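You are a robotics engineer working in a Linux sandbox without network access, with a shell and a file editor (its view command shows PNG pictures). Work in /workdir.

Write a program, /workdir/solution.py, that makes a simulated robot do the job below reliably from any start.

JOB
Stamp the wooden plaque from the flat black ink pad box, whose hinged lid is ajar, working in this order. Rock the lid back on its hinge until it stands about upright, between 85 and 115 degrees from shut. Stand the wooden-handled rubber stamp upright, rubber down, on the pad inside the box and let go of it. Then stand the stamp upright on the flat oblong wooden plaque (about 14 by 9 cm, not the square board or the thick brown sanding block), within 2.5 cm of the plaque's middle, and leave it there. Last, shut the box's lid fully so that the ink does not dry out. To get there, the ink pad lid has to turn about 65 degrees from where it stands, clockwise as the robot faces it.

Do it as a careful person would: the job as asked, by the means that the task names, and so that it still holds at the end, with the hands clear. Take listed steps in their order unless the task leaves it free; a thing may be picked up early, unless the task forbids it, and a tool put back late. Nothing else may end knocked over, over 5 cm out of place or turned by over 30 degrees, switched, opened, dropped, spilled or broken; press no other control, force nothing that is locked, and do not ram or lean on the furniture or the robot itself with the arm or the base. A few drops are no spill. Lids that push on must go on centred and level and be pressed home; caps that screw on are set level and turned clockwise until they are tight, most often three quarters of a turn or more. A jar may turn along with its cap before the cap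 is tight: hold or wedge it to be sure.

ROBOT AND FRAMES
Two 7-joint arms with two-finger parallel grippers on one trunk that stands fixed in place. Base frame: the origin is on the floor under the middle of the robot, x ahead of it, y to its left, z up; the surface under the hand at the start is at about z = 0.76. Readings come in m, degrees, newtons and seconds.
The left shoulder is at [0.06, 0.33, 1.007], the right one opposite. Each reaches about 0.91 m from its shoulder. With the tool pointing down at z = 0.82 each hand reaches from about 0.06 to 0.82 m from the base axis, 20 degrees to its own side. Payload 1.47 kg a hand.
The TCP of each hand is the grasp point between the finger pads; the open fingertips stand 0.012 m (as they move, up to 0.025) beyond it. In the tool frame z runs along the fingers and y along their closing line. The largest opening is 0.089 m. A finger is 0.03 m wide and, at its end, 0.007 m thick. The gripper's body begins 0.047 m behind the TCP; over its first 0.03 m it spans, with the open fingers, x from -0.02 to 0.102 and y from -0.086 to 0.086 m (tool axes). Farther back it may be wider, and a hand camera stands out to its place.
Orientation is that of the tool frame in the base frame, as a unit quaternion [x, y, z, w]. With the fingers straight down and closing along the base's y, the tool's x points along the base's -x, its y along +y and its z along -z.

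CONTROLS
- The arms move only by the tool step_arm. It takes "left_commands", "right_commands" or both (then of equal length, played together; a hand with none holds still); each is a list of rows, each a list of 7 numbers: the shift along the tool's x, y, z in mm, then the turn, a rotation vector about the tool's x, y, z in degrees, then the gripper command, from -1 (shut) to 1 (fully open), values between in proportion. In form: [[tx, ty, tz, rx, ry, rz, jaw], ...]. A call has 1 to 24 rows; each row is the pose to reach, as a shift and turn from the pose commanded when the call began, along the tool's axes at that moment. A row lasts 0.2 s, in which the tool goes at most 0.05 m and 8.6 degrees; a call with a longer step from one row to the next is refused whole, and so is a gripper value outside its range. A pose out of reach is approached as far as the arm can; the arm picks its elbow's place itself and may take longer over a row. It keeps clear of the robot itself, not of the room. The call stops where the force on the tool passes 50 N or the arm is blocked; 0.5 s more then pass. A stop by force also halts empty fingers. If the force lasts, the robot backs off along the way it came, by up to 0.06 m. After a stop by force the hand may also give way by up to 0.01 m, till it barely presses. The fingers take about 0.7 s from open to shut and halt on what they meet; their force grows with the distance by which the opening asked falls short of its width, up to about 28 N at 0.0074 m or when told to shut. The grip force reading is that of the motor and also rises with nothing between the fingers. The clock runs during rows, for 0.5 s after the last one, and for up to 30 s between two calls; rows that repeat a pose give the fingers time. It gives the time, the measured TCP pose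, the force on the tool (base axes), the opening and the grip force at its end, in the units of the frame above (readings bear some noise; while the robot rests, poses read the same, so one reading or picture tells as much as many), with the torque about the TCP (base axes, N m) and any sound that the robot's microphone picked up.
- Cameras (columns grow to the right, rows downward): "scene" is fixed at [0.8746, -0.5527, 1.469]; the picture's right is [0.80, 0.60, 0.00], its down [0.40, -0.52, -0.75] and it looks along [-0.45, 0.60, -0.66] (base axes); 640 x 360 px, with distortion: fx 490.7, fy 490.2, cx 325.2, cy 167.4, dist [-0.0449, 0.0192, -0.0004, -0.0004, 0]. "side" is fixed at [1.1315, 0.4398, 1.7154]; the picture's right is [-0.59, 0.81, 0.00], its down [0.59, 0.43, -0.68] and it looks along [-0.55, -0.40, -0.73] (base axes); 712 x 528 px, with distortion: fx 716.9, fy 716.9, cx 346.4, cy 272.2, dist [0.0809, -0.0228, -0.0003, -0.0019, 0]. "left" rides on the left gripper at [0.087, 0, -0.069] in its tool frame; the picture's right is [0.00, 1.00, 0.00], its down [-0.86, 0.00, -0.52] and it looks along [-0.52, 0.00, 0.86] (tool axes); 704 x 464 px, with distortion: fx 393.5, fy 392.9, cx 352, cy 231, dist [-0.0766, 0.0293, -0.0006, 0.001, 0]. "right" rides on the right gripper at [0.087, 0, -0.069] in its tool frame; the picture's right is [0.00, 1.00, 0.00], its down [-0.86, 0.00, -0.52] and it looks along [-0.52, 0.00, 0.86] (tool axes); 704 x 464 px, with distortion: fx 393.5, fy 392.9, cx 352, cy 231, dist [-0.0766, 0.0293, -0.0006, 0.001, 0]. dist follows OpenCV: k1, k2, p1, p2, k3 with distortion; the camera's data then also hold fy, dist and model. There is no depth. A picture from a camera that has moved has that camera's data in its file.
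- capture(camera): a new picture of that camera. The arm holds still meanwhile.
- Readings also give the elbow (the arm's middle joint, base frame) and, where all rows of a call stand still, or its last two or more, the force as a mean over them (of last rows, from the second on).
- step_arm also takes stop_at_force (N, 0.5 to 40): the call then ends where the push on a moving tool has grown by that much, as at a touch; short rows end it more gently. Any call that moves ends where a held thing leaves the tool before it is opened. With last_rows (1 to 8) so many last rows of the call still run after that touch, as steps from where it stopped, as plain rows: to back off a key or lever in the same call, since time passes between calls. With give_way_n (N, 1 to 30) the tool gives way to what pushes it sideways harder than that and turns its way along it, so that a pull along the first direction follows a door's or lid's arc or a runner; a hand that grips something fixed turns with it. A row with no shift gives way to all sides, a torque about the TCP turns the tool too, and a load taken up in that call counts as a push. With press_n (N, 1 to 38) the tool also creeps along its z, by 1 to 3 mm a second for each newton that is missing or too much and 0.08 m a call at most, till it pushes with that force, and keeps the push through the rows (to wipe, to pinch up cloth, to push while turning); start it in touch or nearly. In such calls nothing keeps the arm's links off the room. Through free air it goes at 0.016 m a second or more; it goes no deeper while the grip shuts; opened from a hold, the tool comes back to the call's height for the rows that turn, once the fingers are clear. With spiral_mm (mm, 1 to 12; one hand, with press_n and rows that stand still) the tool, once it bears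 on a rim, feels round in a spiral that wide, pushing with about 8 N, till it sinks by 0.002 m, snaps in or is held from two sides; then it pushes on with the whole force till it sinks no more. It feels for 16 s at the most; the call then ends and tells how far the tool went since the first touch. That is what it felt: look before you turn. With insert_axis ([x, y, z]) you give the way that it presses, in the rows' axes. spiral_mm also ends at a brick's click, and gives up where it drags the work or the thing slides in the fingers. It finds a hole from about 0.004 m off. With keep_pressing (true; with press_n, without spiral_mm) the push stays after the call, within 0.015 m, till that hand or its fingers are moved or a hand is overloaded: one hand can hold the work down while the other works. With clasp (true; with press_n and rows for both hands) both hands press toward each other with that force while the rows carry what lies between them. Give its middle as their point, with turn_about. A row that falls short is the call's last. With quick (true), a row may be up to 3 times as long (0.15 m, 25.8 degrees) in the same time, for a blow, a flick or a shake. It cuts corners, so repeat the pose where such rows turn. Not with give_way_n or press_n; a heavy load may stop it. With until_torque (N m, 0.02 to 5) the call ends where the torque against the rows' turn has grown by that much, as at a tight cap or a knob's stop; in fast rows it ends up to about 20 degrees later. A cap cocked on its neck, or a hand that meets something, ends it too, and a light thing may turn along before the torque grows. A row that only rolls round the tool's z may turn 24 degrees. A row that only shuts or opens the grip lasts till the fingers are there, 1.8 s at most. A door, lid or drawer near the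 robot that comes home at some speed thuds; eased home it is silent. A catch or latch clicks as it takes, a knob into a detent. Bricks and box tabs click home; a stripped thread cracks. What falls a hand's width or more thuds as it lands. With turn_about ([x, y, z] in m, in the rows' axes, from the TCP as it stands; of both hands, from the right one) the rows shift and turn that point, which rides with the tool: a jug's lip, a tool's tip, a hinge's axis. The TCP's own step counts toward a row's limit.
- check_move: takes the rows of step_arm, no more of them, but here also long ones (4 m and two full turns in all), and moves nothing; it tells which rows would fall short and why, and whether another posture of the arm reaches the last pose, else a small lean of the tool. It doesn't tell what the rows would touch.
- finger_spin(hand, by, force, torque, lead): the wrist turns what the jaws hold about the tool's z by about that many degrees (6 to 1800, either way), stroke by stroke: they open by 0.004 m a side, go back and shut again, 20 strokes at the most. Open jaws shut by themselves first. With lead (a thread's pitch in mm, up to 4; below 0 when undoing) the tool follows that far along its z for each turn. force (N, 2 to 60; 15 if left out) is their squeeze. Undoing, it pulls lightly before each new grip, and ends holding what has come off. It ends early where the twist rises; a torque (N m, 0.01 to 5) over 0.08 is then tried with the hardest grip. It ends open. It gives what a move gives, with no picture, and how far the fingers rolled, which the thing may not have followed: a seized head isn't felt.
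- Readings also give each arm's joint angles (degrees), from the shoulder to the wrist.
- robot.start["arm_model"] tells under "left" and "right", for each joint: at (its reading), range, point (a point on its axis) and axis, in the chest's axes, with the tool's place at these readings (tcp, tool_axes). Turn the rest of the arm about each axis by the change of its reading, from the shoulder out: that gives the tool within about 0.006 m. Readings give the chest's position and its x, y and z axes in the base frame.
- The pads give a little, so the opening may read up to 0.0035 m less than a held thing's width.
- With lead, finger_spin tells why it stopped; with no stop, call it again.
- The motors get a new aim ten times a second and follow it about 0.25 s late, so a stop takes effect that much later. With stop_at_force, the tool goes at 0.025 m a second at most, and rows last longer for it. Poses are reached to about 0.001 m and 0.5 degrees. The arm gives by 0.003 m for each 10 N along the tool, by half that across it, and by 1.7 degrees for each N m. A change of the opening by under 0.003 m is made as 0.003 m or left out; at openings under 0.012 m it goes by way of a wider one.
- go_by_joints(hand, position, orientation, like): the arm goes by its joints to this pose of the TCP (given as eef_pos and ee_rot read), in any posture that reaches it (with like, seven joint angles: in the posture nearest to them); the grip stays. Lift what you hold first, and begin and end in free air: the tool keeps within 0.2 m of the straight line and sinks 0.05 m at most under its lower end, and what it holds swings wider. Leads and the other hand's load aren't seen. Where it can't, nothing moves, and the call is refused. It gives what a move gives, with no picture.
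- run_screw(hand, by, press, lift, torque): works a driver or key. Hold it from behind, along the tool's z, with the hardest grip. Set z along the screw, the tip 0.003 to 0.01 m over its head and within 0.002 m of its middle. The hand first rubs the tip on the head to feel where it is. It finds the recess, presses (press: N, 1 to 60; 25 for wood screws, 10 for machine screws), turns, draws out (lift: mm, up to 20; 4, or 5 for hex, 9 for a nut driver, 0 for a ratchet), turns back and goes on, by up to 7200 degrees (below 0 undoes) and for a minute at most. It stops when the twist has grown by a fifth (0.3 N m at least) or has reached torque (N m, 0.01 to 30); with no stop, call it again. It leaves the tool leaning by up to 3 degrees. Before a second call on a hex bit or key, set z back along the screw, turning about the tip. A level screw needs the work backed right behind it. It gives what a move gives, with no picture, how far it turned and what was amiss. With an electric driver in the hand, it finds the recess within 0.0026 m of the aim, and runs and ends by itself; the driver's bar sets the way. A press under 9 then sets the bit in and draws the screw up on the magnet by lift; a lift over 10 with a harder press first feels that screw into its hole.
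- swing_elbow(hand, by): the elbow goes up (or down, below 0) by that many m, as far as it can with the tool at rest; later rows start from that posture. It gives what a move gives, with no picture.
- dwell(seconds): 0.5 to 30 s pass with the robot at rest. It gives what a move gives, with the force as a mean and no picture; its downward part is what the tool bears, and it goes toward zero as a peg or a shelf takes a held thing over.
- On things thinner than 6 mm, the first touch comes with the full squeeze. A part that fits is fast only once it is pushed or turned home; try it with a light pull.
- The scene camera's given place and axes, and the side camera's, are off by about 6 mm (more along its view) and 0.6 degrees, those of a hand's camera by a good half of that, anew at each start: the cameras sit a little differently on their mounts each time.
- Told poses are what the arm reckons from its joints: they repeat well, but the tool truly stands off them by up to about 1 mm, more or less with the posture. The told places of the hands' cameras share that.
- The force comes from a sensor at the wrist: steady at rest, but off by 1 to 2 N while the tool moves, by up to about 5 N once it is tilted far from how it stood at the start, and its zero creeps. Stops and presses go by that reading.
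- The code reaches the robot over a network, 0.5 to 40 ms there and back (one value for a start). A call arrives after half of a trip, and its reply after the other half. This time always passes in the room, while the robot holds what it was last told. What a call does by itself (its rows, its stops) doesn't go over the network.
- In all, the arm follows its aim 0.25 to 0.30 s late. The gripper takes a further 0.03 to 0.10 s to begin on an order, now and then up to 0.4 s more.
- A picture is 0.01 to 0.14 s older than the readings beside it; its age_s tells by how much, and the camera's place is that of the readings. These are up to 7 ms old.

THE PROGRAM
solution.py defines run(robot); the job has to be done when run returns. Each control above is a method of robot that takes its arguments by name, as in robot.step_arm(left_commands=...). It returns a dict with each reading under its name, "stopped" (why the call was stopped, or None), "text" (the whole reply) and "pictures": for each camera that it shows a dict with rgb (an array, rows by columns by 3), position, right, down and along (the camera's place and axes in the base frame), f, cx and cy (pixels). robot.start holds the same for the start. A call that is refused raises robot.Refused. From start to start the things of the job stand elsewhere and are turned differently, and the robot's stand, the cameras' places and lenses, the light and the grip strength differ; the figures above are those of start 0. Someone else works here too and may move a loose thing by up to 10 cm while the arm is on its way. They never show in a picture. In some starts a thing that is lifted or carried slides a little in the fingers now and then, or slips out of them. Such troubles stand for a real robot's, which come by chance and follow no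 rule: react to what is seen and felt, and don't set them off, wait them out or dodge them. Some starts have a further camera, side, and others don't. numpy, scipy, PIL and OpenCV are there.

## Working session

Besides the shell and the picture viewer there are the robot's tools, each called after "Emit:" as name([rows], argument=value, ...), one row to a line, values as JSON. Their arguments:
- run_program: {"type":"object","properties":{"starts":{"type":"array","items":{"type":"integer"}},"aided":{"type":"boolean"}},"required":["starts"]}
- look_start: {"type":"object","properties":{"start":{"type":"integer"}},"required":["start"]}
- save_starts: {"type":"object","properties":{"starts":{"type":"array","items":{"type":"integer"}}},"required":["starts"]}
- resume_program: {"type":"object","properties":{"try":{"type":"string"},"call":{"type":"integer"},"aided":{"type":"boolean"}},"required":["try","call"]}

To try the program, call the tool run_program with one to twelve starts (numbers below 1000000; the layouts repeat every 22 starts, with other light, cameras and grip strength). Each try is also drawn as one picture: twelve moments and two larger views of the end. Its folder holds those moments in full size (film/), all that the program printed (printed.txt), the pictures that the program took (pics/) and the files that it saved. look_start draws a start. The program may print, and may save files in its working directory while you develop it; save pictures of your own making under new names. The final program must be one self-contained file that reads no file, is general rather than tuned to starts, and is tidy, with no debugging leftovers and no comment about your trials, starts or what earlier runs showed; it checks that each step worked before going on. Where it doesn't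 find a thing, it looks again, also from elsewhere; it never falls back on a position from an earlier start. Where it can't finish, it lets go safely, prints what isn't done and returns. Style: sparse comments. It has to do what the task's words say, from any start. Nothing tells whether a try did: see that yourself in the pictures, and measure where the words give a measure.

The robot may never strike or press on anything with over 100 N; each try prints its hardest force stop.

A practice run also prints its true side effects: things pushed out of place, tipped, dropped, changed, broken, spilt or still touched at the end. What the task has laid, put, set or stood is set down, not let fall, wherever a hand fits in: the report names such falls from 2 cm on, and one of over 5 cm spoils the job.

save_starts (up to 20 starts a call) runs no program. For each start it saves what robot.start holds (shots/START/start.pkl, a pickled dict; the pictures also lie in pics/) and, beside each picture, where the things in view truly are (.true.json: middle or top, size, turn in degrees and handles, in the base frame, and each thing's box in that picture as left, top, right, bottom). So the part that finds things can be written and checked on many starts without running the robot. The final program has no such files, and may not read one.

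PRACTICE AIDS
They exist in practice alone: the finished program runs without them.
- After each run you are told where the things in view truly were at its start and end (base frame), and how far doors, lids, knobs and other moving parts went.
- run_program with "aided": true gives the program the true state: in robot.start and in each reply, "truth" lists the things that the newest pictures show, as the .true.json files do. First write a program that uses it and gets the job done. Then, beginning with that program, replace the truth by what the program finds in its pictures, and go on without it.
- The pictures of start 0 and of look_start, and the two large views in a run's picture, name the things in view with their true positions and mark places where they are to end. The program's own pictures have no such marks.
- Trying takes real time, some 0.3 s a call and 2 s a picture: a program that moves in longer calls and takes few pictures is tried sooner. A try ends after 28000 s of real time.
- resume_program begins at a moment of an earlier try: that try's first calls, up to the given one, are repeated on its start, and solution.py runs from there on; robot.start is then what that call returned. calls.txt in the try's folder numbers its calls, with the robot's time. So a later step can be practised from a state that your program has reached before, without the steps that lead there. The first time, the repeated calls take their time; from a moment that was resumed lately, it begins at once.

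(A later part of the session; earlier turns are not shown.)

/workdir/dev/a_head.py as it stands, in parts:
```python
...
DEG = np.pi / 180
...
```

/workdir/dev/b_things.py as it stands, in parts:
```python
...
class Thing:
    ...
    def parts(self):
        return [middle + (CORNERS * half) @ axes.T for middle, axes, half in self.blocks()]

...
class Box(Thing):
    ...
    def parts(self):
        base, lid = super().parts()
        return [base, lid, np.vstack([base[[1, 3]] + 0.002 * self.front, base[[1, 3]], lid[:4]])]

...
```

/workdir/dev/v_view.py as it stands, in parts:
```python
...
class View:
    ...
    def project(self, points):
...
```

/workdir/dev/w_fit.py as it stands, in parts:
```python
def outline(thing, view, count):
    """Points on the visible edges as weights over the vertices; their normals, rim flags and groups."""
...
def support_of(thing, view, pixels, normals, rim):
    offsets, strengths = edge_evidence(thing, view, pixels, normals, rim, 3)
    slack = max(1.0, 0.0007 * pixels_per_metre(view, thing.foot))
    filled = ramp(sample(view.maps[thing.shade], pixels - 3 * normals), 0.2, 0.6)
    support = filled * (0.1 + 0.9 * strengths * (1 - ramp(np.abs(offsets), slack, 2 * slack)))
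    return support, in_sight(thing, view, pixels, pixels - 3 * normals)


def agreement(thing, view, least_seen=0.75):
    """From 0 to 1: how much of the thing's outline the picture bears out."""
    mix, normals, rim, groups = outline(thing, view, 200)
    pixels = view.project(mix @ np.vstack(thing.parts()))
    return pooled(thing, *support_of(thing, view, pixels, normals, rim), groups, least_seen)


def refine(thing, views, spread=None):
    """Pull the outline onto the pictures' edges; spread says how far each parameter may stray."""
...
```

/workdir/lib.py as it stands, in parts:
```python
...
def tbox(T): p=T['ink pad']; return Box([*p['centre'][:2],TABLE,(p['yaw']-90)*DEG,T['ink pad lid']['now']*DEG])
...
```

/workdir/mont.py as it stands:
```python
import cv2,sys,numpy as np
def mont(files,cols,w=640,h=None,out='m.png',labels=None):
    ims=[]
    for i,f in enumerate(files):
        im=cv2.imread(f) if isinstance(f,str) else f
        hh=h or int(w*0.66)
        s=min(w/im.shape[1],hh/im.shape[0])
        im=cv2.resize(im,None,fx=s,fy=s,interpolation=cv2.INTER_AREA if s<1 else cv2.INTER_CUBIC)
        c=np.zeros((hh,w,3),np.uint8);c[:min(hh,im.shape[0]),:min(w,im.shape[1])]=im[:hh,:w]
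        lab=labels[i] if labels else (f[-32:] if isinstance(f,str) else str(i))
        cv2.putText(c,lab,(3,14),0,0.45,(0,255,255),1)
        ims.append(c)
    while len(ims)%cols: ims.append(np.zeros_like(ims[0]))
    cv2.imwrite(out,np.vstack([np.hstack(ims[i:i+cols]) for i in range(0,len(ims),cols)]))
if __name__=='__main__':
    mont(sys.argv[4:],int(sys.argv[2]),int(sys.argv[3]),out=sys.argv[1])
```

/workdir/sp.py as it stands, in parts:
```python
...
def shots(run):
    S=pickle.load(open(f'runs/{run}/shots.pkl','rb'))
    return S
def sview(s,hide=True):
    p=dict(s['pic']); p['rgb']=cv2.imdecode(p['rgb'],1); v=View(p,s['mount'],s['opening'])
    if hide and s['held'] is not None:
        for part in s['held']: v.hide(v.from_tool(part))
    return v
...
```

```bash
cd /workdir; cat dev/z_trace.py dev/z_topple.py; cat lg.sh sp.py crop.py ed.py; ls runs | tail -30; ls runs/012_start147
```

```text
# ======== practice harness
import pickle, traceback, time
np.set_printoptions(precision=3, suppress=True, linewidth=200)
LOG = open('log.txt', 'w'); SH = []; TR = {}; DEPTH = [0]; NOW = [0, 0]; BRIEF = []
def log(*a): print('%3d %5.0f' % (NOW[1], NOW[0]), ' ' * DEPTH[0], *a, file=LOG, flush=True)
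def tr(kind):
    try:
        if kind is Box: p = TR['ink pad']; return Box([*p['centre'][:2], TABLE, (p['yaw'] - 90) * DEG, TR['ink pad lid']['now'] * DEG])
        if kind is Plaque: p = TR['wooden plaque']; return Plaque([*p['centre'][:2], TABLE, p['yaw'] * DEG])
        p = TR['rubber stamp']; return Stamp([*p['centre'][:2], p['centre'][2] - 0.034, p['yaw'] * DEG, 0, 0]) if p['tilt'] < 3 else None
    except KeyError: return None
def fmt(x):
    if isinstance(x, Thing):
        q = x.q.copy(); q[3:] /= DEG; t = tr(type(x))
        if t is None and type(x) is Stamp and 'rubber stamp' in TR:
            p = TR['rubber stamp']; return 'Stamp%s~%.0fmm,tilt %.0f/%d' % (q, 1000 * np.linalg.norm(x.foot + .034 * x.axes[:, 2] - p['centre']), x.tilt / DEG, p['tilt'])
        return '%s%s%s' % (type(x).__name__, q, '' if t is None else '~%.0fmm' % (1000 * x.gap_to(t)))
    if isinstance(x, Arm): return x.name
    if isinstance(x, type): return x.__name__
    if isinstance(x, Spot): return 'Spot%s%s' % (x.top, np.degrees(x.stamp_tip))
    if isinstance(x, (float, int, str)) or x is None: return str(round(x, 3) if isinstance(x, float) else x)
    if isinstance(x, tuple): return '(' + ' '.join(map(fmt, x)) + ')'
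    return str(x) if isinstance(x, np.ndarray) and x.size <= 3 else '.'
def traced(f, name):
    def g(*a, **k):
        log(name, *map(fmt, a[1:])); DEPTH[0] += 1
        try:
            r = f(*a, **k)
            if r is not None or name in ('inspect', 'still_there'): log('->', fmt(r))
            return r
        except (Setback, GiveUp) as e:
            if not getattr(e, 'told', 0): e.told = 1; log('!!', type(e).__name__, e); BRIEF.append('%d:%s' % (NOW[1], e))
            raise
        finally: DEPTH[0] -= 1
    return g
for n in 'survey inspect locate still_there push_lid pick_up bring_over set_down move_aside stand_stamp_on clear_hands open_lid shut_lid check_stamp'.split():
    setattr(Job, n, traced(getattr(Job, n), n))
_ag = agreement; _jf = joint_fit; _m = matches; QUIET = [0]
def agreement(t, v, ls=0.75):
    a = _ag(t, v, ls)
    if not QUIET[0]: log('agree %.2f' % a, fmt(t))
    return a
def hush(f, tell):
    def g(*a, **k):
        QUIET[0] += 1
        try: r = f(*a, **k)
        finally: QUIET[0] -= 1
        if not QUIET[0]: tell(r)
        return r
    return g
matches = hush(matches, lambda r: log('matches', *map(fmt, r[:2])))
joint_fit = hush(joint_fit, lambda r: r[0] > .6 and log('joint %.2f' % r[0], fmt(r[1])))
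candidates = hush(candidates, lambda r: log('candidates', *map(fmt, r[:3])))
class Proxy:
    def __init__(s, r): s.r = r; s.start = r.start; s.Refused = r.Refused; s.note(r.start)
    def note(s, o):
        for t in o.get('truth', []):
            if 'centre' in t:
                old = TR.get(t['name'])
                if old and t['name'] in ('ink pad', 'wooden plaque') and apart(old['centre'], t['centre']) > 0.004: log('MOVED', t['name'], old['centre'], old['yaw'], t['centre'], t['yaw'])
                if old and t['name'] == 'ink pad lid' and abs(old['now'] - t['now']) > 2: log('LID', old['now'], t['now'])
                if old and t['name'] == 'rubber stamp' and abs(old['tilt'] - t['tilt']) > 4: log('TILT', old['tilt'], t['tilt'], t['centre'])
                TR[t['name']] = t
        NOW[0] = o.get('time_s', NOW[0])
    def __getattr__(s, n):
        def g(**k):
            NOW[1] += 1
            try: o = getattr(s.r, n)(**k)
            except s.r.Refused as e: log('REFUSED', n, str(e)[:150]); raise
            s.note(o)
            if n == 'check_move' and 'fall short' in o['text']: log('check', o['text'][:160])
            if n == 'go_by_joints': log('by joints', k['hand'])
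            if n != 'check_move' and o.get('stopped'): log('stopped', o['stopped'][:70], *[np.array(o[h + '_eef_pos']) for h in ('left', 'right') if h + '_commands' in k])
            if 'heard' in o: log('heard', o['heard'])
            if n == 'capture':
                c = k['camera']; arm = [a for a in JOB[0].arms if a.name == c]; p = dict(o['pictures'][c])
                p['rgb'] = cv2.imencode('.png', p['rgb'])[1]
                SH.append(dict(cam=c, pic=p, truth=dict(TR), call=NOW[1], opening=arm[0].opening if arm else None, mount=JOB[0].mounts.get(c, [np.zeros(6)])[0], known={k.__name__: v.q for k, v in JOB[0].known.items()}, held=JOB[0].grip and JOB[0].grip.parts))
                log('pic', len(SH) - 1, c)
            return o
        return g
_G = Grip.__init__
_carry = Job.carry
def carry(s, route, step=0.02):
    a = s.grip.arm; ln = lambda R: np.degrees(np.arccos(np.clip(-R[2, 2], -1, 1))) * np.sign(R[2, 0])
    try: return _carry(s, route, step)
    finally:
        if route: log('carried', a.name, a.position, 'lean %.0f' % ln(a.axes), 'legs', len(route), 'opening', a.opening)
Job.carry = carry
JOB = []; _init = Job.__init__; _run = run
def init(s, r): JOB.append(s); _init(s, r)
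Job.__init__ = init
def run(robot):
    t = time.process_time()
    try: _run(Proxy(robot))
    except Exception: print(traceback.format_exc()[-900:])
    log('mounts', {k: round(v[1], 2) for k, v in JOB[0].mounts.items()})
    print('calls %d pics %d sim %.0f cpu %.0f' % (NOW[1], len(SH), NOW[0], time.process_time() - t), BRIEF)
    pickle.dump(SH, open('shots.pkl', 'wb'))

# ======== practice: knock the stamp over once
_bring = Job.bring_over; KN = {}
def bring_over(s, site):
    if not KN:
        rng = np.random.default_rng(int(s.robot.start['pictures']['scene']['rgb'].sum()) + globals().get('SALT', 0))
        KN.update(rng=rng, leg=[Box, Plaque][rng.integers(2)], done=False)
    if KN['done'] or type(site) is not KN['leg']: return _bring(s, site)
    KN['done'] = True; rng = KN['rng']; grip, arm = s.grip, s.grip.arm
    end = placings(grip, site, s.solids(), arm.axes)[0][1]
    poses = arm.through(carry_route(grip, (arm.position, arm.axes), grip.lifted(end), s.known[Box], s.clutter), step=0.01, swing=3 * DEG)
    n = len(poses); k = n if rng.random() < .3 else max(1, n - rng.integers(2, 10)) if rng.random() < .6 else rng.integers(1, n)
    arm.follow(poses[:k]); arm.move(arm.position - UP * 0.045, step=0.002, stop_at_force=3)
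    st = grip.stamp_at(arm.position, arm.axes); s.grip = None
    arm.set_opening(GRIP_OPENING); arm.move(arm.position + UP * 0.07); arm.set_opening(0)
    R = arm.axes; ways = [st.axes[:, 1], -st.axes[:, 1], st.axes[:, 0], -st.axes[:, 0]]
    order = [0, 1, 2, 3] if rng.random() < .5 else [1, 0, 3, 2]
    if rng.random() < .2: order = order[::-1]
    for d in [ways[i] for i in order]:
        a = st.knob - d * 0.04 - R[:, 2] * TIP - UP * 0.006; b = a + d * 0.065 + UP * 0.002
        pts = np.vstack([p + hand_points(0) @ R.T for p in (a, (a + b) / 2, b)])
        if clearance(pts, s.known[Box].blocks()) > 0.004 and arm.can_follow([raised((a, R), .05), (a, R), (b, R)]):
            arm.move(a + UP * .05); arm.move(a, step=.01); arm.move(b, step=0.02); break
    arm.move(arm.position + UP * 0.05)
    s.known[Stamp] = Stamp([*at_height(st.foot, TABLE), st.yaw, 0, 0]); p = TR.get('rubber stamp', {})
    BRIEF.append('%d:KNOCKED %s %s' % (NOW[1], p.get('centre'), p.get('tilt'))); log('KNOCKED', p)
    raise Setback('knocked')
Job.bring_over = bring_over
#!/bin/bash
# lg.sh run from to
awk -v a=$2 -v b=$3 '$1>=a && $1<=b' runs/$1/log.txt | grep -v " joint \| inspect \| still_there " | sed 's/  */ /g; s/\[ /[/g; s/\([0-9]\.[0-9][0-9][0-9]\) 0\. 0\. \]/\1]/' | cut -c1-${4:-130}
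exec(open('lib.py').read())
def shots(run):
    S=pickle.load(open(f'runs/{run}/shots.pkl','rb'))
    return S
def sview(s,hide=True):
    p=dict(s['pic']); p['rgb']=cv2.imdecode(p['rgb'],1); v=View(p,s['mount'],s['opening'])
    if hide and s['held'] is not None:
        for part in s['held']: v.hide(v.from_tool(part))
    return v
if __name__=='__main__':
    ims=[];lab=[]
    for a in sys.argv[1:]:
        run,idx=a.split(':'); S=shots(run)
        for i in map(int,idx.split(',')):
            s=S[i]; v=sview(s); im=v.picture['rgb'][:,:,::-1].copy()
            if s['held'] is not None:
                for part in s['held']: cv2.polylines(im,[cv2.convexHull(np.int32(v.project(v.from_tool(part))))],True,(0,0,255),1)
            ims.append(im); lab.append(f'{run[4:]} #{i} {s["opening"]}')
            st=s['truth'].get('rubber stamp'); print(lab[-1],st and (st['centre'],st['tilt']))
    mont(ims,3,560,370,'m.png',lab)
src=open('sp.py').read(); exec(src[:src.index("if __name__")])
ims=[];lab=[]
for a in sys.argv[1:]:
    run,idx=a.split(':'); S=shots(run)
    for i in map(int,idx.split(',')):
        s=S[i]; v=sview(s); c=np.int32(np.clip(v.project(np.array(s['truth']['rubber stamp']['centre'])),110,v.size-110))
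        ims.append(v.picture['rgb'][c[1]-110:c[1]+110,c[0]-110:c[0]+110,::-1].copy()); lab.append(f'{run[9:]} #{i}')
mont(ims,4,330,330,'m.png',lab)
def sub(path, old, new, count=1):
    path='/workdir/dev/'+path+'.py'; s=open(path).read(); assert s.count(old)>=1, (path, old); open(path,'w').write(s.replace(old,new,count))
def cut(path, a, b, new):
    path='/workdir/dev/'+path+'.py'; s=open(path).read(); i=s.index(a); j=s.index(b,i) if b else len(s); open(path,'w').write(s[:i]+new+s[j:])
009_start2
009_start7
010_start113
010_start115
010_start116
010_start118
010_start119
010_start121
010_start122
010_start123
010_start124
010_start126
010_start127
010_start128
011_start130
011_start131
011_start132
011_start133
011_start134
011_start136
011_start139
011_start142
012_start131
012_start139
012_start142
012_start143
012_start145
012_start147
012_start148
012_start150
calls.txt
film
film.png
log.txt
pics
printed.txt
shots.pkl
solution.py
```

```bash
cd /workdir; for r in 139 142 147; do echo == $r; cat runs/012_start$r/printed.txt | head -5 | cut -c1-900; done; ./lg.sh 012_start147 60 400 150 | grep -v "agree\|pic " | head -150
```

```text
== 139
Stopped: no hand reaches the place. Not done: stand the stamp on the plaque; shut the lid; make sure that the stamp still stands on the plaque.
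calls 297 pics 67 sim 458 cpu 136 ['97:KNOCKED [0.78, 0.041, 0.781] 108', '97:knocked', '138:the fingers met something on their way to the stamp', '179:the fingers met something on their way to the stamp', '211:the fingers met something on their way to the stamp', '239:no hand reaches the place', '265:no hand reaches the place', '291:no hand reaches the place']
== 142
Stopped: the fingers met something on their way to the stamp. Not done: ink the stamp; stand the stamp on the plaque; shut the lid; make sure that the stamp still stands on the plaque.
calls 246 pics 40 sim 461 cpu 114 ['29:the ink pad box is no longer where it was', '102:KNOCKED [0.468, -0.396, 0.807] 48', '102:knocked', '146:the fingers met something on their way to the stamp', '165:the fingers met something on their way to the stamp', '184:the fingers met something on their way to the stamp', '203:the fingers met something on their way to the stamp', '222:the fingers met something on their way to the stamp', '241:the fingers met something on their way to the stamp']
== 147
Stopped: the ink pad box was not found. Not done: ink the stamp; stand the stamp on the plaque; shut the lid; make sure that the stamp still stands on the plaque.
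calls 465 pics 111 sim 894 cpu 354 ['65:KNOCKED [0.503, 0.092, 0.801] 67', '65:knocked', '96:the stamp is no longer where it was', '131:the fingers met something on their way to the stamp', '165:the fingers met something on their way to the stamp', '191:no hand reaches the place', '461:the ink pad box was not found']
 64 169 LID 96.0 100.0
 64 169 TILT 0 67 [0.503, 0.092, 0.801]
 65 172 KNOCKED {'name': 'rubber stamp', 'centre': [0.503, 0.092, 0.801], 'size': [0.06, 0.032, 0.068], 'yaw': -106.0, 'tilt': 67, 'foot_top_z': [0.77
 65 172 !! Setback knocked
 65 172 clear_hands
 67 174 open_lid
 67 174 locate Box
 71 179 -> Box[0.515 0.088 0.76 343.483 99.899]~3mm
 71 179 -> Box[0.515 0.088 0.76 343.483 99.899]~3mm
 71 179 stand_stamp_on Box
 71 179 locate Stamp
 75 186 matches (0.827 Stamp[0.535 0.083 0.785 253.504 67.694 -0.277]~4mm,tilt 68/67) (0.492 Stamp[0.519 0.088 0.771 254.179 19.045 2.342]~6mm,tilt 19
 79 192 matches (0.797 Stamp[0.534 0.082 0.786 253.646 67.387 0.225]~2mm,tilt 67/67) (0.768 Stamp[0.534 0.081 0.783 253.788 66.255 -0.403]~5mm,tilt 66
 79 192 -> Stamp[0.533 0.083 0.788 253.628 67.319 -0.09 ]~1mm,tilt 67/67
 79 192 -> Stamp[0.533 0.083 0.788 253.628 67.319 -0.09 ]~1mm,tilt 67/67
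 79 192 move_aside Stamp[0.533 0.083 0.788 253.628 67.319 -0.09 ]~1mm,tilt 67/67 Box[0.515 0.088 0.76 343.483 99.899]~3mm
 79 192 survey
 89 202 pick_up Stamp[0.533 0.083 0.788 253.628 67.319 -0.09 ]~1mm,tilt 67/67 .
 96 215 -> None
 96 215 !! Setback the stamp is no longer where it was
 96 215 clear_hands
 98 218 open_lid
 98 218 locate Box
102 224 -> Box[0.513 0.09 0.76 343.475 99.282]~1mm
102 224 -> Box[0.513 0.09 0.76 343.475 99.282]~1mm
102 224 stand_stamp_on Box
102 224 locate Stamp
106 230 matches (0.573 Stamp[0.532 0.084 0.786 253.375 66.719 -0.58 ]~2mm,tilt 67/67) (0.438 Stamp[0.533 0.085 0.781 254.232 47.966 3.516]~6mm,tilt 48
107 230 check right hand would fall short: row 10, 11, 12, 13, 14, 15, 16, 17, 18 (row 10: the arm would meet the other arm; short by 0.007 m and 6.0 
109 237 by joints right
112 237 matches (0.677 Stamp[0.532 0.084 0.786 253.185 66.285 0.768]~2mm,tilt 66/67) (0.474 Stamp[0.533 0.08 0.778 253.047 48.894 -1.514]~7mm,tilt 49/
112 237 -> Stamp[0.531 0.084 0.788 253.119 66.242 0.829]~2mm,tilt 66/67
112 237 -> Stamp[0.531 0.084 0.788 253.119 66.242 0.829]~2mm,tilt 66/67
112 237 move_aside Stamp[0.531 0.084 0.788 253.119 66.242 0.829]~2mm,tilt 66/67 Box[0.513 0.09 0.76 343.475 99.282]~1mm
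112 237 survey
121 247 pick_up Stamp[0.531 0.084 0.788 253.119 66.242 0.829]~2mm,tilt 66/67 .
130 261 -> Stamp[0.531 0.084 0.788 253.119 66.242 0.829]~2mm,tilt 66/67
131 263 stopped stopped in row 6 (right hand): the force on the tool changed by as muc [0.475 0.102 0.867]
131 263 !! Setback the fingers met something on their way to the stamp
131 263 clear_hands
133 265 open_lid
133 265 locate Box
138 272 -> Box[0.513 0.09 0.76 343.488 99.439]~1mm
138 272 -> Box[0.513 0.09 0.76 343.488 99.439]~1mm
138 272 stand_stamp_on Box
138 272 locate Stamp
142 276 matches (0.576 Stamp[0.533 0.084 0.786 253.28 67.584 -0.504]~2mm,tilt 68/68) (0.568 Stamp[0.533 0.085 0.782 253.913 50.993 3.902]~5mm,tilt 51/
145 282 by joints right
148 283 matches (0.7 Stamp[0.532 0.084 0.786 253.204 66.952 0.679]~2mm,tilt 67/68) (0.549 Stamp[0.532 0.081 0.772 252.935 23.189 0.643]~18mm,tilt 23/6
148 283 -> Stamp[0.531 0.085 0.788 253.263 66.969 0.714]~2mm,tilt 67/68
148 283 -> Stamp[0.531 0.085 0.788 253.263 66.969 0.714]~2mm,tilt 67/68
148 283 move_aside Stamp[0.531 0.085 0.788 253.263 66.969 0.714]~2mm,tilt 67/68 Box[0.513 0.09 0.76 343.488 99.439]~1mm
148 283 survey
157 293 pick_up Stamp[0.531 0.085 0.788 253.263 66.969 0.714]~2mm,tilt 67/68 .
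164 306 -> Stamp[0.531 0.085 0.788 253.263 66.969 0.714]~2mm,tilt 67/68
165 306 LID 100.1 102.3
165 308 stopped stopped in row 6 (right hand): the force on the tool changed by as muc [0.476 0.101 0.867]
165 308 !! Setback the fingers met something on their way to the stamp
165 308 clear_hands
167 310 open_lid
167 310 locate Box
172 318 -> Box[0.513 0.09 0.76 343.508 101.892]~1mm
172 318 -> Box[0.513 0.09 0.76 343.508 101.892]~1mm
172 318 stand_stamp_on Box
172 318 locate Stamp
176 322 matches (0.687 Stamp[0.533 0.084 0.787 253.382 69.595 -0.125]~2mm,tilt 70/70) (0.621 Stamp[0.534 0.084 0.784 253.43 69.766 -0.968]~4mm,tilt 70
179 328 by joints right
182 328 matches (0.762 Stamp[0.532 0.084 0.786 253.153 69.165 0.913]~2mm,tilt 69/70) (0.676 Stamp[0.533 0.082 0.784 253.233 69.301 0.101]~5mm,tilt 69/
182 328 -> Stamp[0.531 0.085 0.788 253.262 69.201 0.81 ]~2mm,tilt 69/70
182 328 -> Stamp[0.531 0.085 0.788 253.262 69.201 0.81 ]~2mm,tilt 69/70
182 328 move_aside Stamp[0.531 0.085 0.788 253.262 69.201 0.81 ]~2mm,tilt 69/70 Box[0.513 0.09 0.76 343.508 101.892]~1mm
182 328 survey
191 339 pick_up Stamp[0.531 0.085 0.788 253.262 69.201 0.81 ]~2mm,tilt 69/70 .
191 339 !! Setback no hand reaches the place
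191 339 clear_hands
193 342 open_lid
193 342 locate Box
199 349 -> Box[0.513 0.09 0.76 343.506 101.826]~1mm
199 349 -> Box[0.513 0.09 0.76 343.506 101.826]~1mm
199 349 stand_stamp_on Box
199 349 locate Stamp
203 354 matches (0.649 Stamp[0.532 0.085 0.787 253.349 69.86 -0.455]~2mm,tilt 70/70) (0.602 Stamp[0.534 0.084 0.784 253.466 69.754 -1.074]~4mm,tilt 70
206 360 by joints right
209 360 matches (0.722 Stamp[0.531 0.084 0.786 253.118 69.275 0.734]~3mm,tilt 69/70) (0.48 Stamp[0.532 0.081 0.777 252.793 51.937 -2.14 ]~5mm,tilt 52/
209 360 -> Stamp[0.531 0.085 0.789 253.34 69.391 0.191]~3mm,tilt 69/70
209 360 -> Stamp[0.531 0.085 0.789 253.34 69.391 0.191]~3mm,tilt 69/70
209 360 move_aside Stamp[0.531 0.085 0.789 253.34 69.391 0.191]~3mm,tilt 69/70 Box[0.513 0.09 0.76 343.506 101.826]~1mm
209 360 survey
218 370 pick_up Stamp[0.531 0.085 0.789 253.34 69.391 0.191]~3mm,tilt 69/70 .
227 384 -> Stamp[0.531 0.085 0.789 253.34 69.391 0.191]~3mm,tilt 69/70
228 384 LID 102.6 127.8
228 384 TILT 70 84 [0.497, 0.094, 0.793]
229 387 -> Stamp[0.532 0.083 0.787 254.066 69.391 0.191]~8mm,tilt 69/84
230 387 LID 127.8 132.3
231 390 carried right [0.474 0.102 0.834] lean -10 legs 1 opening 0.0268
231 390 -> Spot[0.52 -0.04 0.76][16. 0.066]
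231 390 bring_over Spot[0.52 -0.04 0.76][16. 0.066]
233 390 TILT 86 46 [0.516, -0.034, 0.833]
234 396 TILT 46 33 [0.518, -0.03, 0.832]
234 397 carried right [0.518 -0.032 0.862] lean 43 legs 2 opening 0.0268
234 397 -> (Spot[0.52 -0.04 0.76][16. 0.066] ([0.518 -0.031 0.824] .))
234 397 set_down ([0.518 -0.031 0.824] .)
235 398 carried right [0.518 -0.031 0.862] lean 43 legs 1 opening 0.0268
237 405 stopped stopped in row 3 (right hand): the force on the tool changed by as muc [0.518 -0.032 0.826]
238 405 TILT 33 0 [0.523, -0.051, 0.794]
239 408 -> right
239 408 locate Stamp
244 415 matches (0.882 Stamp[0.522 -0.05 0.759 13.362 0.579 0.62 ]~2mm) (0.817 Stamp[0.521 -0.049 0.766 12.815 -0.623 -1.444]~8mm)
249 424 matches (0.943 Stamp[0.521 -0.051 0.76 13.674 1.11 0.557]~2mm) (0.935 Stamp[0.521 -0.05 0.762 13.765 0.609 0.548]~4mm)
249 424 -> Stamp[0.521 -0.049 0.763 13.379 0.003 0.261]~4mm
249 424 -> Stamp[0.521 -0.049 0.76 13.379]~3mm
249 424 -> Stamp[0.521 -0.049 0.76 13.379]~3mm
249 424 pick_up Stamp[0.521 -0.049 0.76 13.379]~3mm .
253 438 by joints left
257 440 -> Stamp[0.523 -0.051 0.76 14.197]~0mm
259 444 -> Stamp[0.523 -0.052 0.76 14.788]~1mm
261 447 carried left [0.523 -0.051 0.859] lean 12 legs 1 opening 0.0264
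261 447 -> Box[0.513 0.09 0.76 343.506 101.826]~38mm
261 447 bring_over Box[0.513 0.09 0.76 343.506 101.826]~38mm
263 450 carried left [0.512 0.09 0.858] lean 12 legs 1 opening 0.0264
264 450 -> Box[0.516 0.09 0.76 343.607 101.826]~40mm
264 450 -> (Box[0.516 0.09 0.76 343.607 101.826]~40mm ([0.515 0.09 0.835] .))
264 450 set_down ([0.515 0.09 0.835] .)
265 451 carried left [0.515 0.09 0.859] lean 12 legs 1 opening 0.0264
266 455 stopped stopped in row 19 (left hand): the force on the tool changed by as muc [0.515 0.09 0.835]
268 458 -> left
269 458 locate Box
274 464 matches (0.773 Box[0.514 0.089 0.76 343.521 131.59 ]~2mm) (0.555 Box[0.514 0.089 0.76 343.809 102.523]~38mm)
277 470 matches (0.624 Box[0.515 0.089 0.76 343.689 128.05 ]~6mm) (0.538 Box[0.411 -0.061 0.76 179.766 7.616]~185mm)
283 484 matches (0.761 Box[0.513 0.091 0.76 343.537 131.499]~2mm) (0.524 Box[0.521 0.089 0.76 163.668 0. ]~9mm)
287 492 matches (0.76 Box[0.513 0.09 0.76 343.559 127.238]~6mm) (0.606 Box[0.513 0.09 0.76 343.408 101.23 ]~38mm)
287 492 -> None
287 492 survey (0.53 0.24 0)
295 501 candidates Box[0.518 0.096 0.76 343.246 12.011]~22mm Box[0.96 0.229 0.76 93.754 52.132]~468mm Box[0.49 0.08 0.76 73.849 100. ]~72mm
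300 537 matches (0.699 Box[0.513 0.09 0.76 343.438 130.819]~2mm) (0.537 Box[0.513 0.09 0.76 343.747 107.351]~31mm)
304 546 matches (0.637 Box[0.513 0.091 0.76 343.296 127.06 ]~6mm) (0.485 Box[0.519 0.089 0.76 343.378 0. ]~8mm)
307 554 matches (0.76 Box[0.513 0.091 0.76 343.539 131.494]~2mm) (0.531 Box[0.52 0.09 0.76 343.826 0. ]~9mm)
311 562 matches (0.755 Box[0.513 0.09 0.76 343.564 127.235]~6mm) (0.601 Box[0.513 0.09 0.76 343.353 99.855]~40mm)
311 562 -> None
316 573 matches (0.579 Box[0.962 0.225 0.76 94.082 17.925]~470mm) (0.56 Box[0.962 0.223 0.76 274.012 18.678]~470mm)
320 579 matches (0.453 Box[0.96 0.227 0.76 95.301 58.387]~467mm) (0.435 Box[0.96 0.22 0.76 274.388 25.054]~467mm)
324 585 matches (0.517 Box[0.959 0.227 0.76 93.919 40.903]~467mm) (0.481 Box[0.959 0.228 0.76 94.052 52.059]~467mm)
328 591 matches (0.608 Box[0.959 0.224 0.76 94.06 12.763]~466mm) (0.58 Box[0.972 0.224 0.76 273.961 4.661]~479mm)
328 591 -> None
333 601 matches (0.78 Box[0.514 0.091 0.76 343.299 131.74 ]~2mm) (0.502 Box[0.514 0.091 0.76 343.518 77.331]~67mm)
337 610 matches (0.624 Box[0.513 0.091 0.76 343.347 127.058]~6mm) (0.496 Box[0.518 0.089 0.76 163.361 0. ]~8mm)
340 616 matches (0.662 Box[0.512 0.089 0.76 343.961 127.107]~6mm) (0.544 Box[0.512 0.089 0.76 343.864 109.339]~28mm)
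344 624 matches (0.756 Box[0.513 0.091 0.76 343.578 127.255]~6mm) (0.596 Box[0.513 0.091 0.76 343.436 97.229]~43mm)
344 624 -> None
344 624 survey (0.62 0.22 -35)
```

```bash
cd /workdir; grep -n "pic " runs/012_start147/log.txt | awk '$2>=270 && $2<=290'; awk '$1>=269 && $1<=290' runs/012_start147/log.txt | cut -c1-150; cat lib.py; cat ev13.py; cat ev14.py
```

```text
150:138   272     pic 29 right
157:142   276     pic 30 right
162:148   283     pic 31 right
269   458   pic 58 left
269   458   agree 0.65 Box[  0.515   0.089   0.76  343.803 101.826]~40mm
269   458   agree 0.90 Stamp[ 0.516  0.089  0.775 73.424 -0.68   0.475]~2mm
269   458   locate Box
269   458    inspect Box[  0.516   0.09    0.76  343.607 101.826]~40mm
274   464     pic 59 left
274   464     agree 0.55 Box[  0.514   0.089   0.76  343.809 102.523]~38mm
274   464     matches (0.773 Box[  0.514   0.089   0.76  343.521 131.59 ]~2mm) (0.555 Box[  0.514   0.089   0.76  343.809 102.523]~38mm)
274   464     joint 0.77 Box[  0.514   0.089   0.76  343.521 131.586]~2mm
274   464     joint 0.60 Box[  0.513   0.089   0.76  163.715   0.   ]~6mm
277   470     pic 60 left
277   470     matches (0.624 Box[  0.515   0.089   0.76  343.689 128.05 ]~6mm) (0.538 Box[  0.411  -0.061   0.76  179.766   7.616]~185mm)
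277   470     joint 0.67 Box[  0.515   0.089   0.76  343.947 127.972]~6mm
283   484     pic 61 right
283   484     matches (0.761 Box[  0.513   0.091   0.76  343.537 131.499]~2mm) (0.524 Box[  0.521   0.089   0.76  163.668   0.   ]~9mm)
283   484     joint 0.70 Box[  0.515   0.09    0.76  343.679 132.079]~1mm
287   492     pic 62 right
287   492     matches (0.76 Box[  0.513   0.09    0.76  343.559 127.238]~6mm) (0.606 Box[  0.513   0.09    0.76  343.408 101.23 ]~38mm)
287   492     joint 0.70 Box[  0.513   0.091   0.76  343.625 127.3  ]~6mm
287   492     -> None
287   492    survey (0.53 0.24 0)
import pickle,glob,json,sys,time,os
from mont import mont
def dbg(*a): pass
def note(*a): pass
for f in ('a_head','b_things','c_motion','d_plans','v_view','w_fit'):
    if os.path.exists(f'/workdir/dev/{f}.py'): exec(compile(open(f'/workdir/dev/{f}.py').read(),f,'exec'))
np.set_printoptions(precision=2,suppress=True,linewidth=160)
def tbox(T): p=T['ink pad']; return Box([*p['centre'][:2],TABLE,(p['yaw']-90)*DEG,T['ink pad lid']['now']*DEG])
def tstamp(T): p=T['rubber stamp']; return Stamp([*p['centre'][:2],p['centre'][2]-0.034,p['yaw']*DEG,0,0])
def tplaque(T): p=T['wooden plaque']; return Plaque([*p['centre'][:2],TABLE,p['yaw']*DEG])
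def load(d):
    S=pickle.load(open(d+'/shots.pkl','rb')); M={}
    n=int(d.split('start')[-1]); st=pickle.load(open(f'/workdir/shots/{n}/start.pkl','rb')) if os.path.exists(f'/workdir/shots/{n}/start.pkl') else None
    for c in('left','right'):
        pics=[s['pic'] for s in S if s['cam']==c and s['opening']>0.088]+([st['pictures'][c]] if st else [])
        r=[fit_mount(View(p)) for p in pics]
        m,q=max(r,key=lambda x:x[1]); M[c]=m if q>.6 else np.zeros(6)
    return S,M
def view(s,M): return View(s['pic'],M.get(s['cam'],np.zeros(6)),s['opening'] if s['cam'] in M else None)
def err(a,b):
    d=a.q-b.q; d[3]=wrap(d[3],2*np.pi if isinstance(a,Box) else np.pi); d[:3]*=1000; d[3:]/=DEG; return d
def draw(v,things,k=2,crop=None):
    im=cv2.resize(v.picture['rgb'][:,:,::-1],None,fx=k,fy=k,interpolation=cv2.INTER_CUBIC)
    for t,col in zip(things,[(0,0,255),(0,255,0),(255,0,0),(255,0,255),(0,255,255),(255,255,0)]):
        mix,n,_,_=outline(t,v,300)
        for p in v.project(mix@np.vstack(t.parts())): cv2.circle(im,tuple(np.int32(((p+.5)*k-.5)*16).tolist()),12,col,-1,cv2.LINE_AA,4)
    if crop:
        m=np.int32(v.project(things[0].cores.mean(0))*k); m=np.clip(m,crop,np.array(im.shape[1::-1])-crop); im=im[m[1]-crop:m[1]+crop,m[0]-crop:m[0]+crop]
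    return im
src=open('sp.py').read(); exec(src[:src.index("if __name__")])
if len(sys.argv)>2: exec(open(sys.argv[2]).read())
D=pickle.load(open('set.pkl','rb')); ims=[];lab=[]
try: P=pickle.load(open('poses.pkl','rb'))
except: P={}
for k in sys.argv[1].split(','):
    s=[s for s in D if s['name'].endswith(k)][0]; v=sview(s); t=s['truth']['rubber stamp']; c=np.array(t['centre'])
    f=refine(Stamp(P[s['name']]),[v])
    mix,normals,rim,groups=outline(f,v,260); px=v.project(mix@np.vstack(f.parts()))
    sup,seen=support_of(f,v,px,normals,rim)
    K=4; im=cv2.resize(v.picture['rgb'][:,:,::-1],None,fx=K,fy=K,interpolation=cv2.INTER_CUBIC)
    for p,a,b in zip(px,sup,seen): cv2.circle(im,tuple(np.int32((p+.5)*K).tolist()),3,(255,0,0) if not b else (0,int(255*a),int(255*(1-a))),-1)
    m=np.clip(np.int32(v.project(c)*K),280,np.array(im.shape[1::-1])-280); ims.append(im[m[1]-280:m[1]+280,m[0]-280:m[0]+280]); lab.append('%s %.2f'%(k,agreement(f,v)))
mont(ims,4,420,420,'m.png',lab)
# agreement and pose error of fits started at the truth
src=open('sp.py').read(); exec(src[:src.index("if __name__")])
D=pickle.load(open('set.pkl','rb')); P=pickle.load(open('poses.pkl','rb'))
D=[s for i,s in enumerate(D) if s['truth']['rubber stamp']['tilt']>5 or i%3==0]
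R={}
for s in D:
    v=sview(s); T=s['truth']; t=T['rubber stamp']; c=np.array(t['centre']); f=refine(Stamp(P[s['name']]),[v])
    k=('odd' if t['tilt']>5 else 'pad' if apart(c,T['ink pad']['centre'])<.03 else 'plaque' if c[2]>.8 else 'table')+('' if s['opening']>.08 else '-near')
    d=(f.foot+.034*f.axes[:,2]-c)*1e3
    R.setdefault(k,[]).append([agreement(f,v,.75 if s['opening']>.08 else .4),np.hypot(*d[:2]),d[2],abs(f.tilt/DEG-t['tilt'])])
    for nm,th in (('box',tbox(T)),('plq',tplaque(T))):
        if v.framed(v.project(np.vstack(th.parts()))).all() and np.linalg.norm(th.foot-v.place)<.4 and s['opening']>.08:
            g=refine(th,[v]); R.setdefault(nm,[]).append([agreement(g,v),apart(g.foot,th.foot)*1e3,0,abs(g.q[-1]-th.q[-1])/DEG])
for k in sorted(R):
    a=np.array(R[k]); print('%-11s n%3d agree mean %.2f p10 %.2f min %.2f | xy %.1f/%.1f z %.1f+-%.1f ang %.1f/%.1f'%(k,len(a),a[:,0].mean(),np.percentile(a[:,0],10),a[:,0].min(),a[:,1].mean(),a[:,1].max(),a[:,2].mean(),a[:,2].std(),a[:,3].mean(),a[:,3].max()))
```

```bash
cd /workdir; cat > ev16.py <<'E'
src=open('sp.py').read(); exec(src[:src.index("if __name__")])
run,idx=sys.argv[1].split(':'); S=shots(run); ims=[];lab=[]
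for i in map(int,idx.split(',')):
    s=S[i]; v=sview(s); t=tbox(s['truth']); f=refine(t,[v])
    mix,normals,rim,groups=outline(f,v,260); px=v.project(mix@np.vstack(f.parts()))
    sup,seen=support_of(f,v,px,normals,rim)
    K=2; im=cv2.resize(v.picture['rgb'][:,:,::-1],None,fx=K,fy=K,interpolation=cv2.INTER_CUBIC)
    for p,a,b in zip(px,sup,seen): cv2.circle(im,tuple(np.int32((p+.5)*K).tolist()),2,(255,0,0) if not b else (0,int(255*a),int(255*(1-a))),-1)
    m=np.clip(np.int32(v.project(t.middle)*K),280,np.array(im.shape[1::-1])-280); ims.append(im[m[1]-280:m[1]+280,m[0]-280:m[0]+280]); lab.append('%d %.2f %.0f/%.0f'%(i,agreement(f,v),f.angle/DEG,t.angle/DEG))
mont(ims,2,560,560,'m.png',lab)
E
python ev16.py 012_start147:59,60,61,62
```

```text
(no output)
```

View /workdir/m.png

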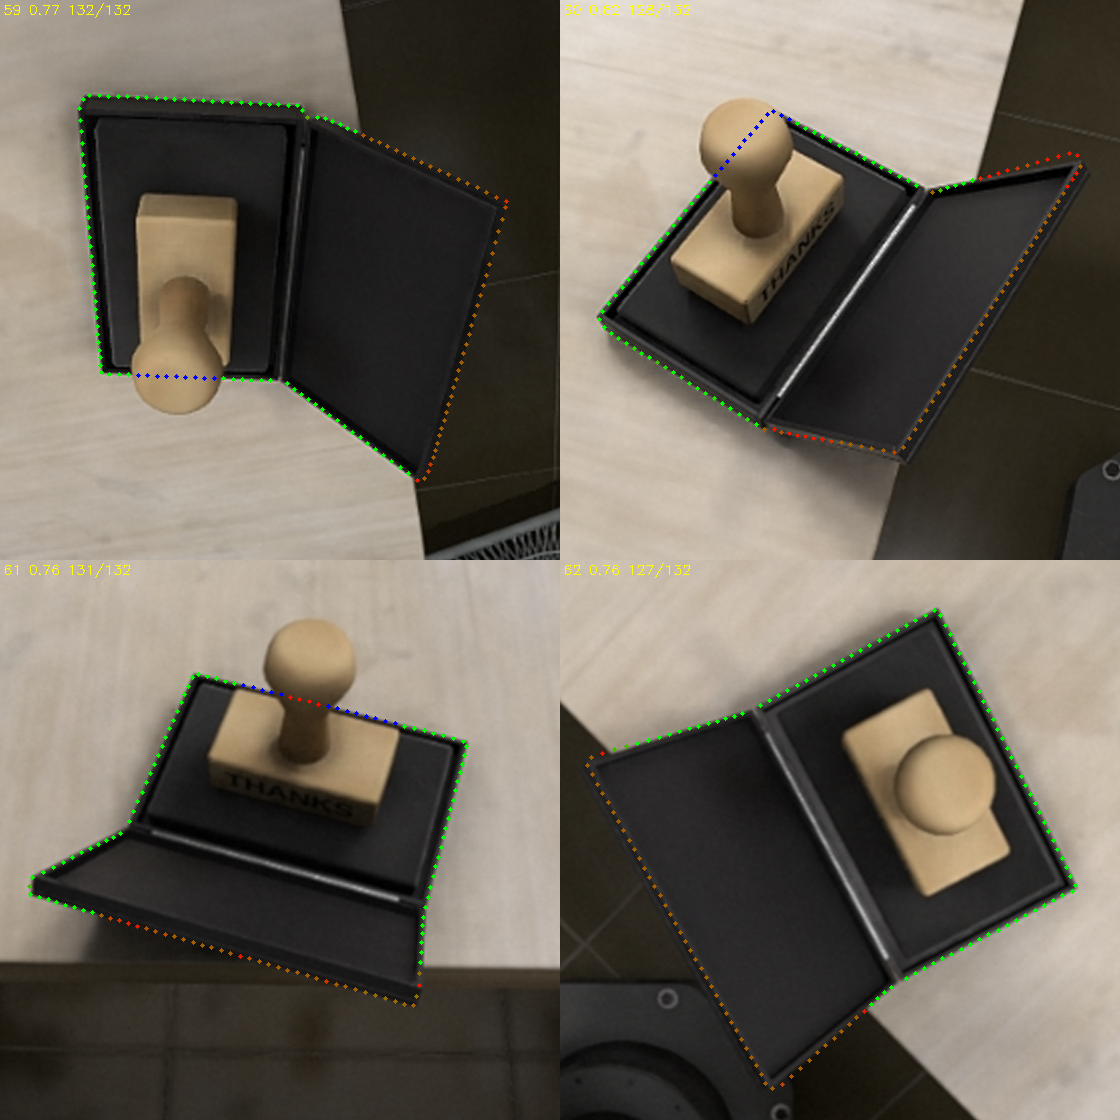

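```bash
cd /workdir; ./lg.sh 012_start139 97 245 170 | grep -v "agree\|pic \|matches\|locate" | head -60; echo; ./lg.sh 012_start142 102 147 170 | grep -v "agree\|matches\|locate"; cat rp3.py
```

```text
 97 208 TILT 93 108 [0.78, 0.041, 0.781]
 97 209 KNOCKED {'name': 'rubber stamp', 'centre': [0.78, 0.041, 0.781], 'size': [0.06, 0.032, 0.068], 'yaw': -36.0, 'tilt': 108, 'foot_top_z': [0.748, 0.813]}
 97 209 !! Setback knocked
 97 209 clear_hands
 99 211 stand_stamp_on Plaque
107 219 -> Plaque[0.747 -0.028 0.76 0.211]~4mm
107 219 -> Plaque[0.747 -0.028 0.76 0.211]~4mm
118 243 -> Stamp[0.756 0.018 0.795 138.589 108.815 1.094]~4mm,tilt 109/108
118 243 -> Stamp[0.756 0.018 0.795 138.589 108.815 1.094]~4mm,tilt 109/108
122 254 -> Box[0.751 -0.287 0.76 246.948 98.806]~3mm
122 254 -> Box[0.751 -0.287 0.76 246.948 98.806]~3mm
122 254 move_aside Stamp[0.756 0.018 0.795 138.589 108.815 1.094]~4mm,tilt 109/108 Plaque[0.747 -0.028 0.76 0.211]~4mm
122 254 survey
131 262 pick_up Stamp[0.756 0.018 0.795 138.589 108.815 1.094]~4mm,tilt 109/108 .
137 271 -> Stamp[0.758 0.015 0.795 141.655 108.815 1.094]~3mm,tilt 109/108
138 274 stopped stopped in row 12 (right hand): the force on the tool changed by as mu [0.783 0.053 0.818]
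138 274 !! Setback the fingers met something on their way to the stamp
138 274 clear_hands
141 278 stand_stamp_on Plaque
145 282 -> Plaque[0.748 -0.029 0.76 0.169]~3mm
145 282 -> Plaque[0.748 -0.029 0.76 0.169]~3mm
156 304 -> Stamp[0.757 0.024 0.79 114.929 103.413 22.167]~2mm,tilt 106/105
156 304 -> Stamp[0.757 0.024 0.79 114.929 103.413 22.167]~2mm,tilt 106/105
160 316 by joints left
163 317 -> Box[0.751 -0.288 0.76 246.968 99.008]~3mm
163 317 -> Box[0.751 -0.288 0.76 246.968 99.008]~3mm
163 317 move_aside Stamp[0.757 0.024 0.79 114.929 103.413 22.167]~2mm,tilt 106/105 Plaque[0.748 -0.029 0.76 0.169]~3mm
163 317 survey
172 325 pick_up Stamp[0.757 0.024 0.79 114.929 103.413 22.167]~2mm,tilt 106/105 .
178 335 -> Stamp[0.759 0.023 0.79 113.678 103.413 22.167]~1mm,tilt 106/105
179 335 TILT 105 100 [0.783, 0.043, 0.781]
179 339 stopped stopped in row 14 (left hand): the force on the tool changed by as muc [0.802 0.055 0.796]
179 339 !! Setback the fingers met something on their way to the stamp
179 339 clear_hands
182 342 stand_stamp_on Plaque
186 346 -> Plaque[0.749 -0.031 0.76 -0.079]~1mm
186 346 -> Plaque[0.749 -0.031 0.76 -0.079]~1mm
190 348 -> Stamp[0.755 0.028 0.789 97.955 101.178 30.066]~1mm,tilt 106/105
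190 348 -> Stamp[0.755 0.028 0.789 97.955 101.178 30.066]~1mm,tilt 106/105
194 352 -> Box[0.751 -0.288 0.76 246.979 98.925]~3mm
194 352 -> Box[0.751 -0.288 0.76 246.979 98.925]~3mm
194 352 move_aside Stamp[0.755 0.028 0.789 97.955 101.178 30.066]~1mm,tilt 106/105 Plaque[0.749 -0.031 0.76 -0.079]~1mm
194 352 survey
204 361 pick_up Stamp[0.755 0.028 0.789 97.955 101.178 30.066]~1mm,tilt 106/105 .
210 369 -> Stamp[0.755 0.029 0.789 98.016 101.178 30.066]~1mm,tilt 106/105
211 369 TILT 105 98 [0.782, 0.042, 0.782]
211 373 stopped stopped in row 14 (left hand): the force on the tool changed by as muc [0.799 0.053 0.811]
211 373 !! Setback the fingers met something on their way to the stamp
211 373 clear_hands
213 374 TILT 99 105 [0.784, 0.042, 0.78]
214 376 stand_stamp_on Plaque
218 381 -> Plaque[0.749 -0.031 0.76 -0.017]~1mm
218 381 -> Plaque[0.749 -0.031 0.76 -0.017]~1mm
222 384 -> Stamp[0.753 0.031 0.789 90.169 100.445 32.276]~1mm,tilt 106/105
222 384 -> Stamp[0.753 0.031 0.789 90.169 100.445 32.276]~1mm,tilt 106/105
226 389 by joints left
229 390 -> Box[0.751 -0.288 0.76 246.926 98.98 ]~3mm
229 390 -> Box[0.751 -0.288 0.76 246.926 98.98 ]~3mm
229 390 move_aside Stamp[0.753 0.031 0.789 90.169 100.445 32.276]~1mm,tilt 106/105 Plaque[0.749 -0.031 0.76 -0.017]~1mm
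229 390 survey

102 242 KNOCKED {'name': 'rubber stamp', 'centre': [0.468, -0.396, 0.807], 'size': [0.06, 0.032, 0.068], 'yaw': -173.0, 'tilt': 48, 'foot_top_z': [0.772, 0.842]}
102 242 !! Setback knocked
102 242 clear_hands
104 244 open_lid
110 254 pic 17 left
116 269 pic 18 right
116 269 -> Box[0.464 -0.366 0.76 96.69 113.039]~3mm
116 269 -> Box[0.464 -0.366 0.76 96.69 113.039]~3mm
116 269 push_lid Box[0.464 -0.366 0.76 96.69 113.039]~3mm 1.745
121 281 pic 19 right
121 281 -> Box[0.464 -0.366 0.76 96.861 113.039]~3mm
124 286 pic 20 right
124 286 -> Box[0.465 -0.366 0.76 96.694 113.039]~3mm
125 286 LID 113.7 99.7
125 286 TILT 48 35 [0.467, -0.389, 0.81]
126 289 -> right
132 298 pic 21 left
132 298 -> Box[0.464 -0.366 0.76 96.791 98.845]~3mm
132 298 -> Box[0.464 -0.366 0.76 96.791 98.845]~3mm
132 298 stand_stamp_on Box
136 300 pic 22 left
139 305 pic 23 left
139 305 -> Stamp[0.463 -0.369 0.782 6.699 35.016 0.502]~1mm,tilt 35/35
139 305 -> Stamp[0.463 -0.369 0.782 6.699 35.016 0.502]~1mm,tilt 35/35
139 305 pick_up Stamp[0.463 -0.369 0.782 6.699 35.016 0.502]~1mm,tilt 35/35 .
145 319 pic 24 right
145 319 -> Stamp[0.463 -0.369 0.782 6.571 35.016 0.502]~1mm,tilt 35/35
146 321 stopped stopped in row 9 (right hand): the force on the tool changed by as muc [0.468 -0.407 0.867]
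146 321 !! Setback the fingers met something on their way to the stamp
146 321 clear_hands
src=open('sp.py').read(); exec(src[:src.index("if __name__")])
S=shots('010_start115')
class R: start=pickle.load(open('shots/5/start.pkl','rb'))
arms=[Arm(R,'left'),Arm(R,'right')]
box=Box(S[34]['known']['Box']); V=[sview(S[i]) for i in (29,30,31,32)]; cl=Clutter(V)
mont([cv2.cvtColor(np.uint8(255*cl.layers[k][::-1,::-1]),cv2.COLOR_GRAY2BGR) for k in (False,True)],2,560,320,'m.png',['table','aloft'])
for xy in ((.6,.19),(.52,-.2),(.72,-.15),(.8,-.03)):
  for yaw in range(0,360,60):
    cl=Clutter(V)
    st=Stamp([*xy,TABLE+.016,yaw*DEG,93*DEG,0]); st=st.moved(at_height(xy,st.middle[2])-st.middle); cl.forget(st); t0=time.time()
    places=cl.free_places(st.middle,box.blocks())
    o=transfers(arms,st,[Spot(p,unit(st.q[4:6])*[16*DEG,24*DEG]) for p in places],box.blocks(),cl)
    o=o or transfers(arms,st,[Spot(p,st.q[4:6],np.pi+st.yaw-bearing(st.axes[:,2])+np.array([0,-20,20,-40,40])*DEG) for p in places],box.blocks(),cl)
    ln=lambda R:np.degrees(np.arccos(-R[2,2]))*np.sign(R[2,0])
    print(xy,'knob toward %4.0f'%(bearing(st.axes[:,2])/DEG),*['%.1f %s pick %.0f place %.0f knob %s spot %s'%(c,g.arm.name,ln(g.origin[1]),ln(e[1]),np.int32((st.knob-g.origin[0])@g.origin[1]*1e3),[s.top[:2],np.degrees(s.stamp_tip[0])]) for c,g,s,e in o[:1]],'%.1fs'%(time.time()-t0))
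```

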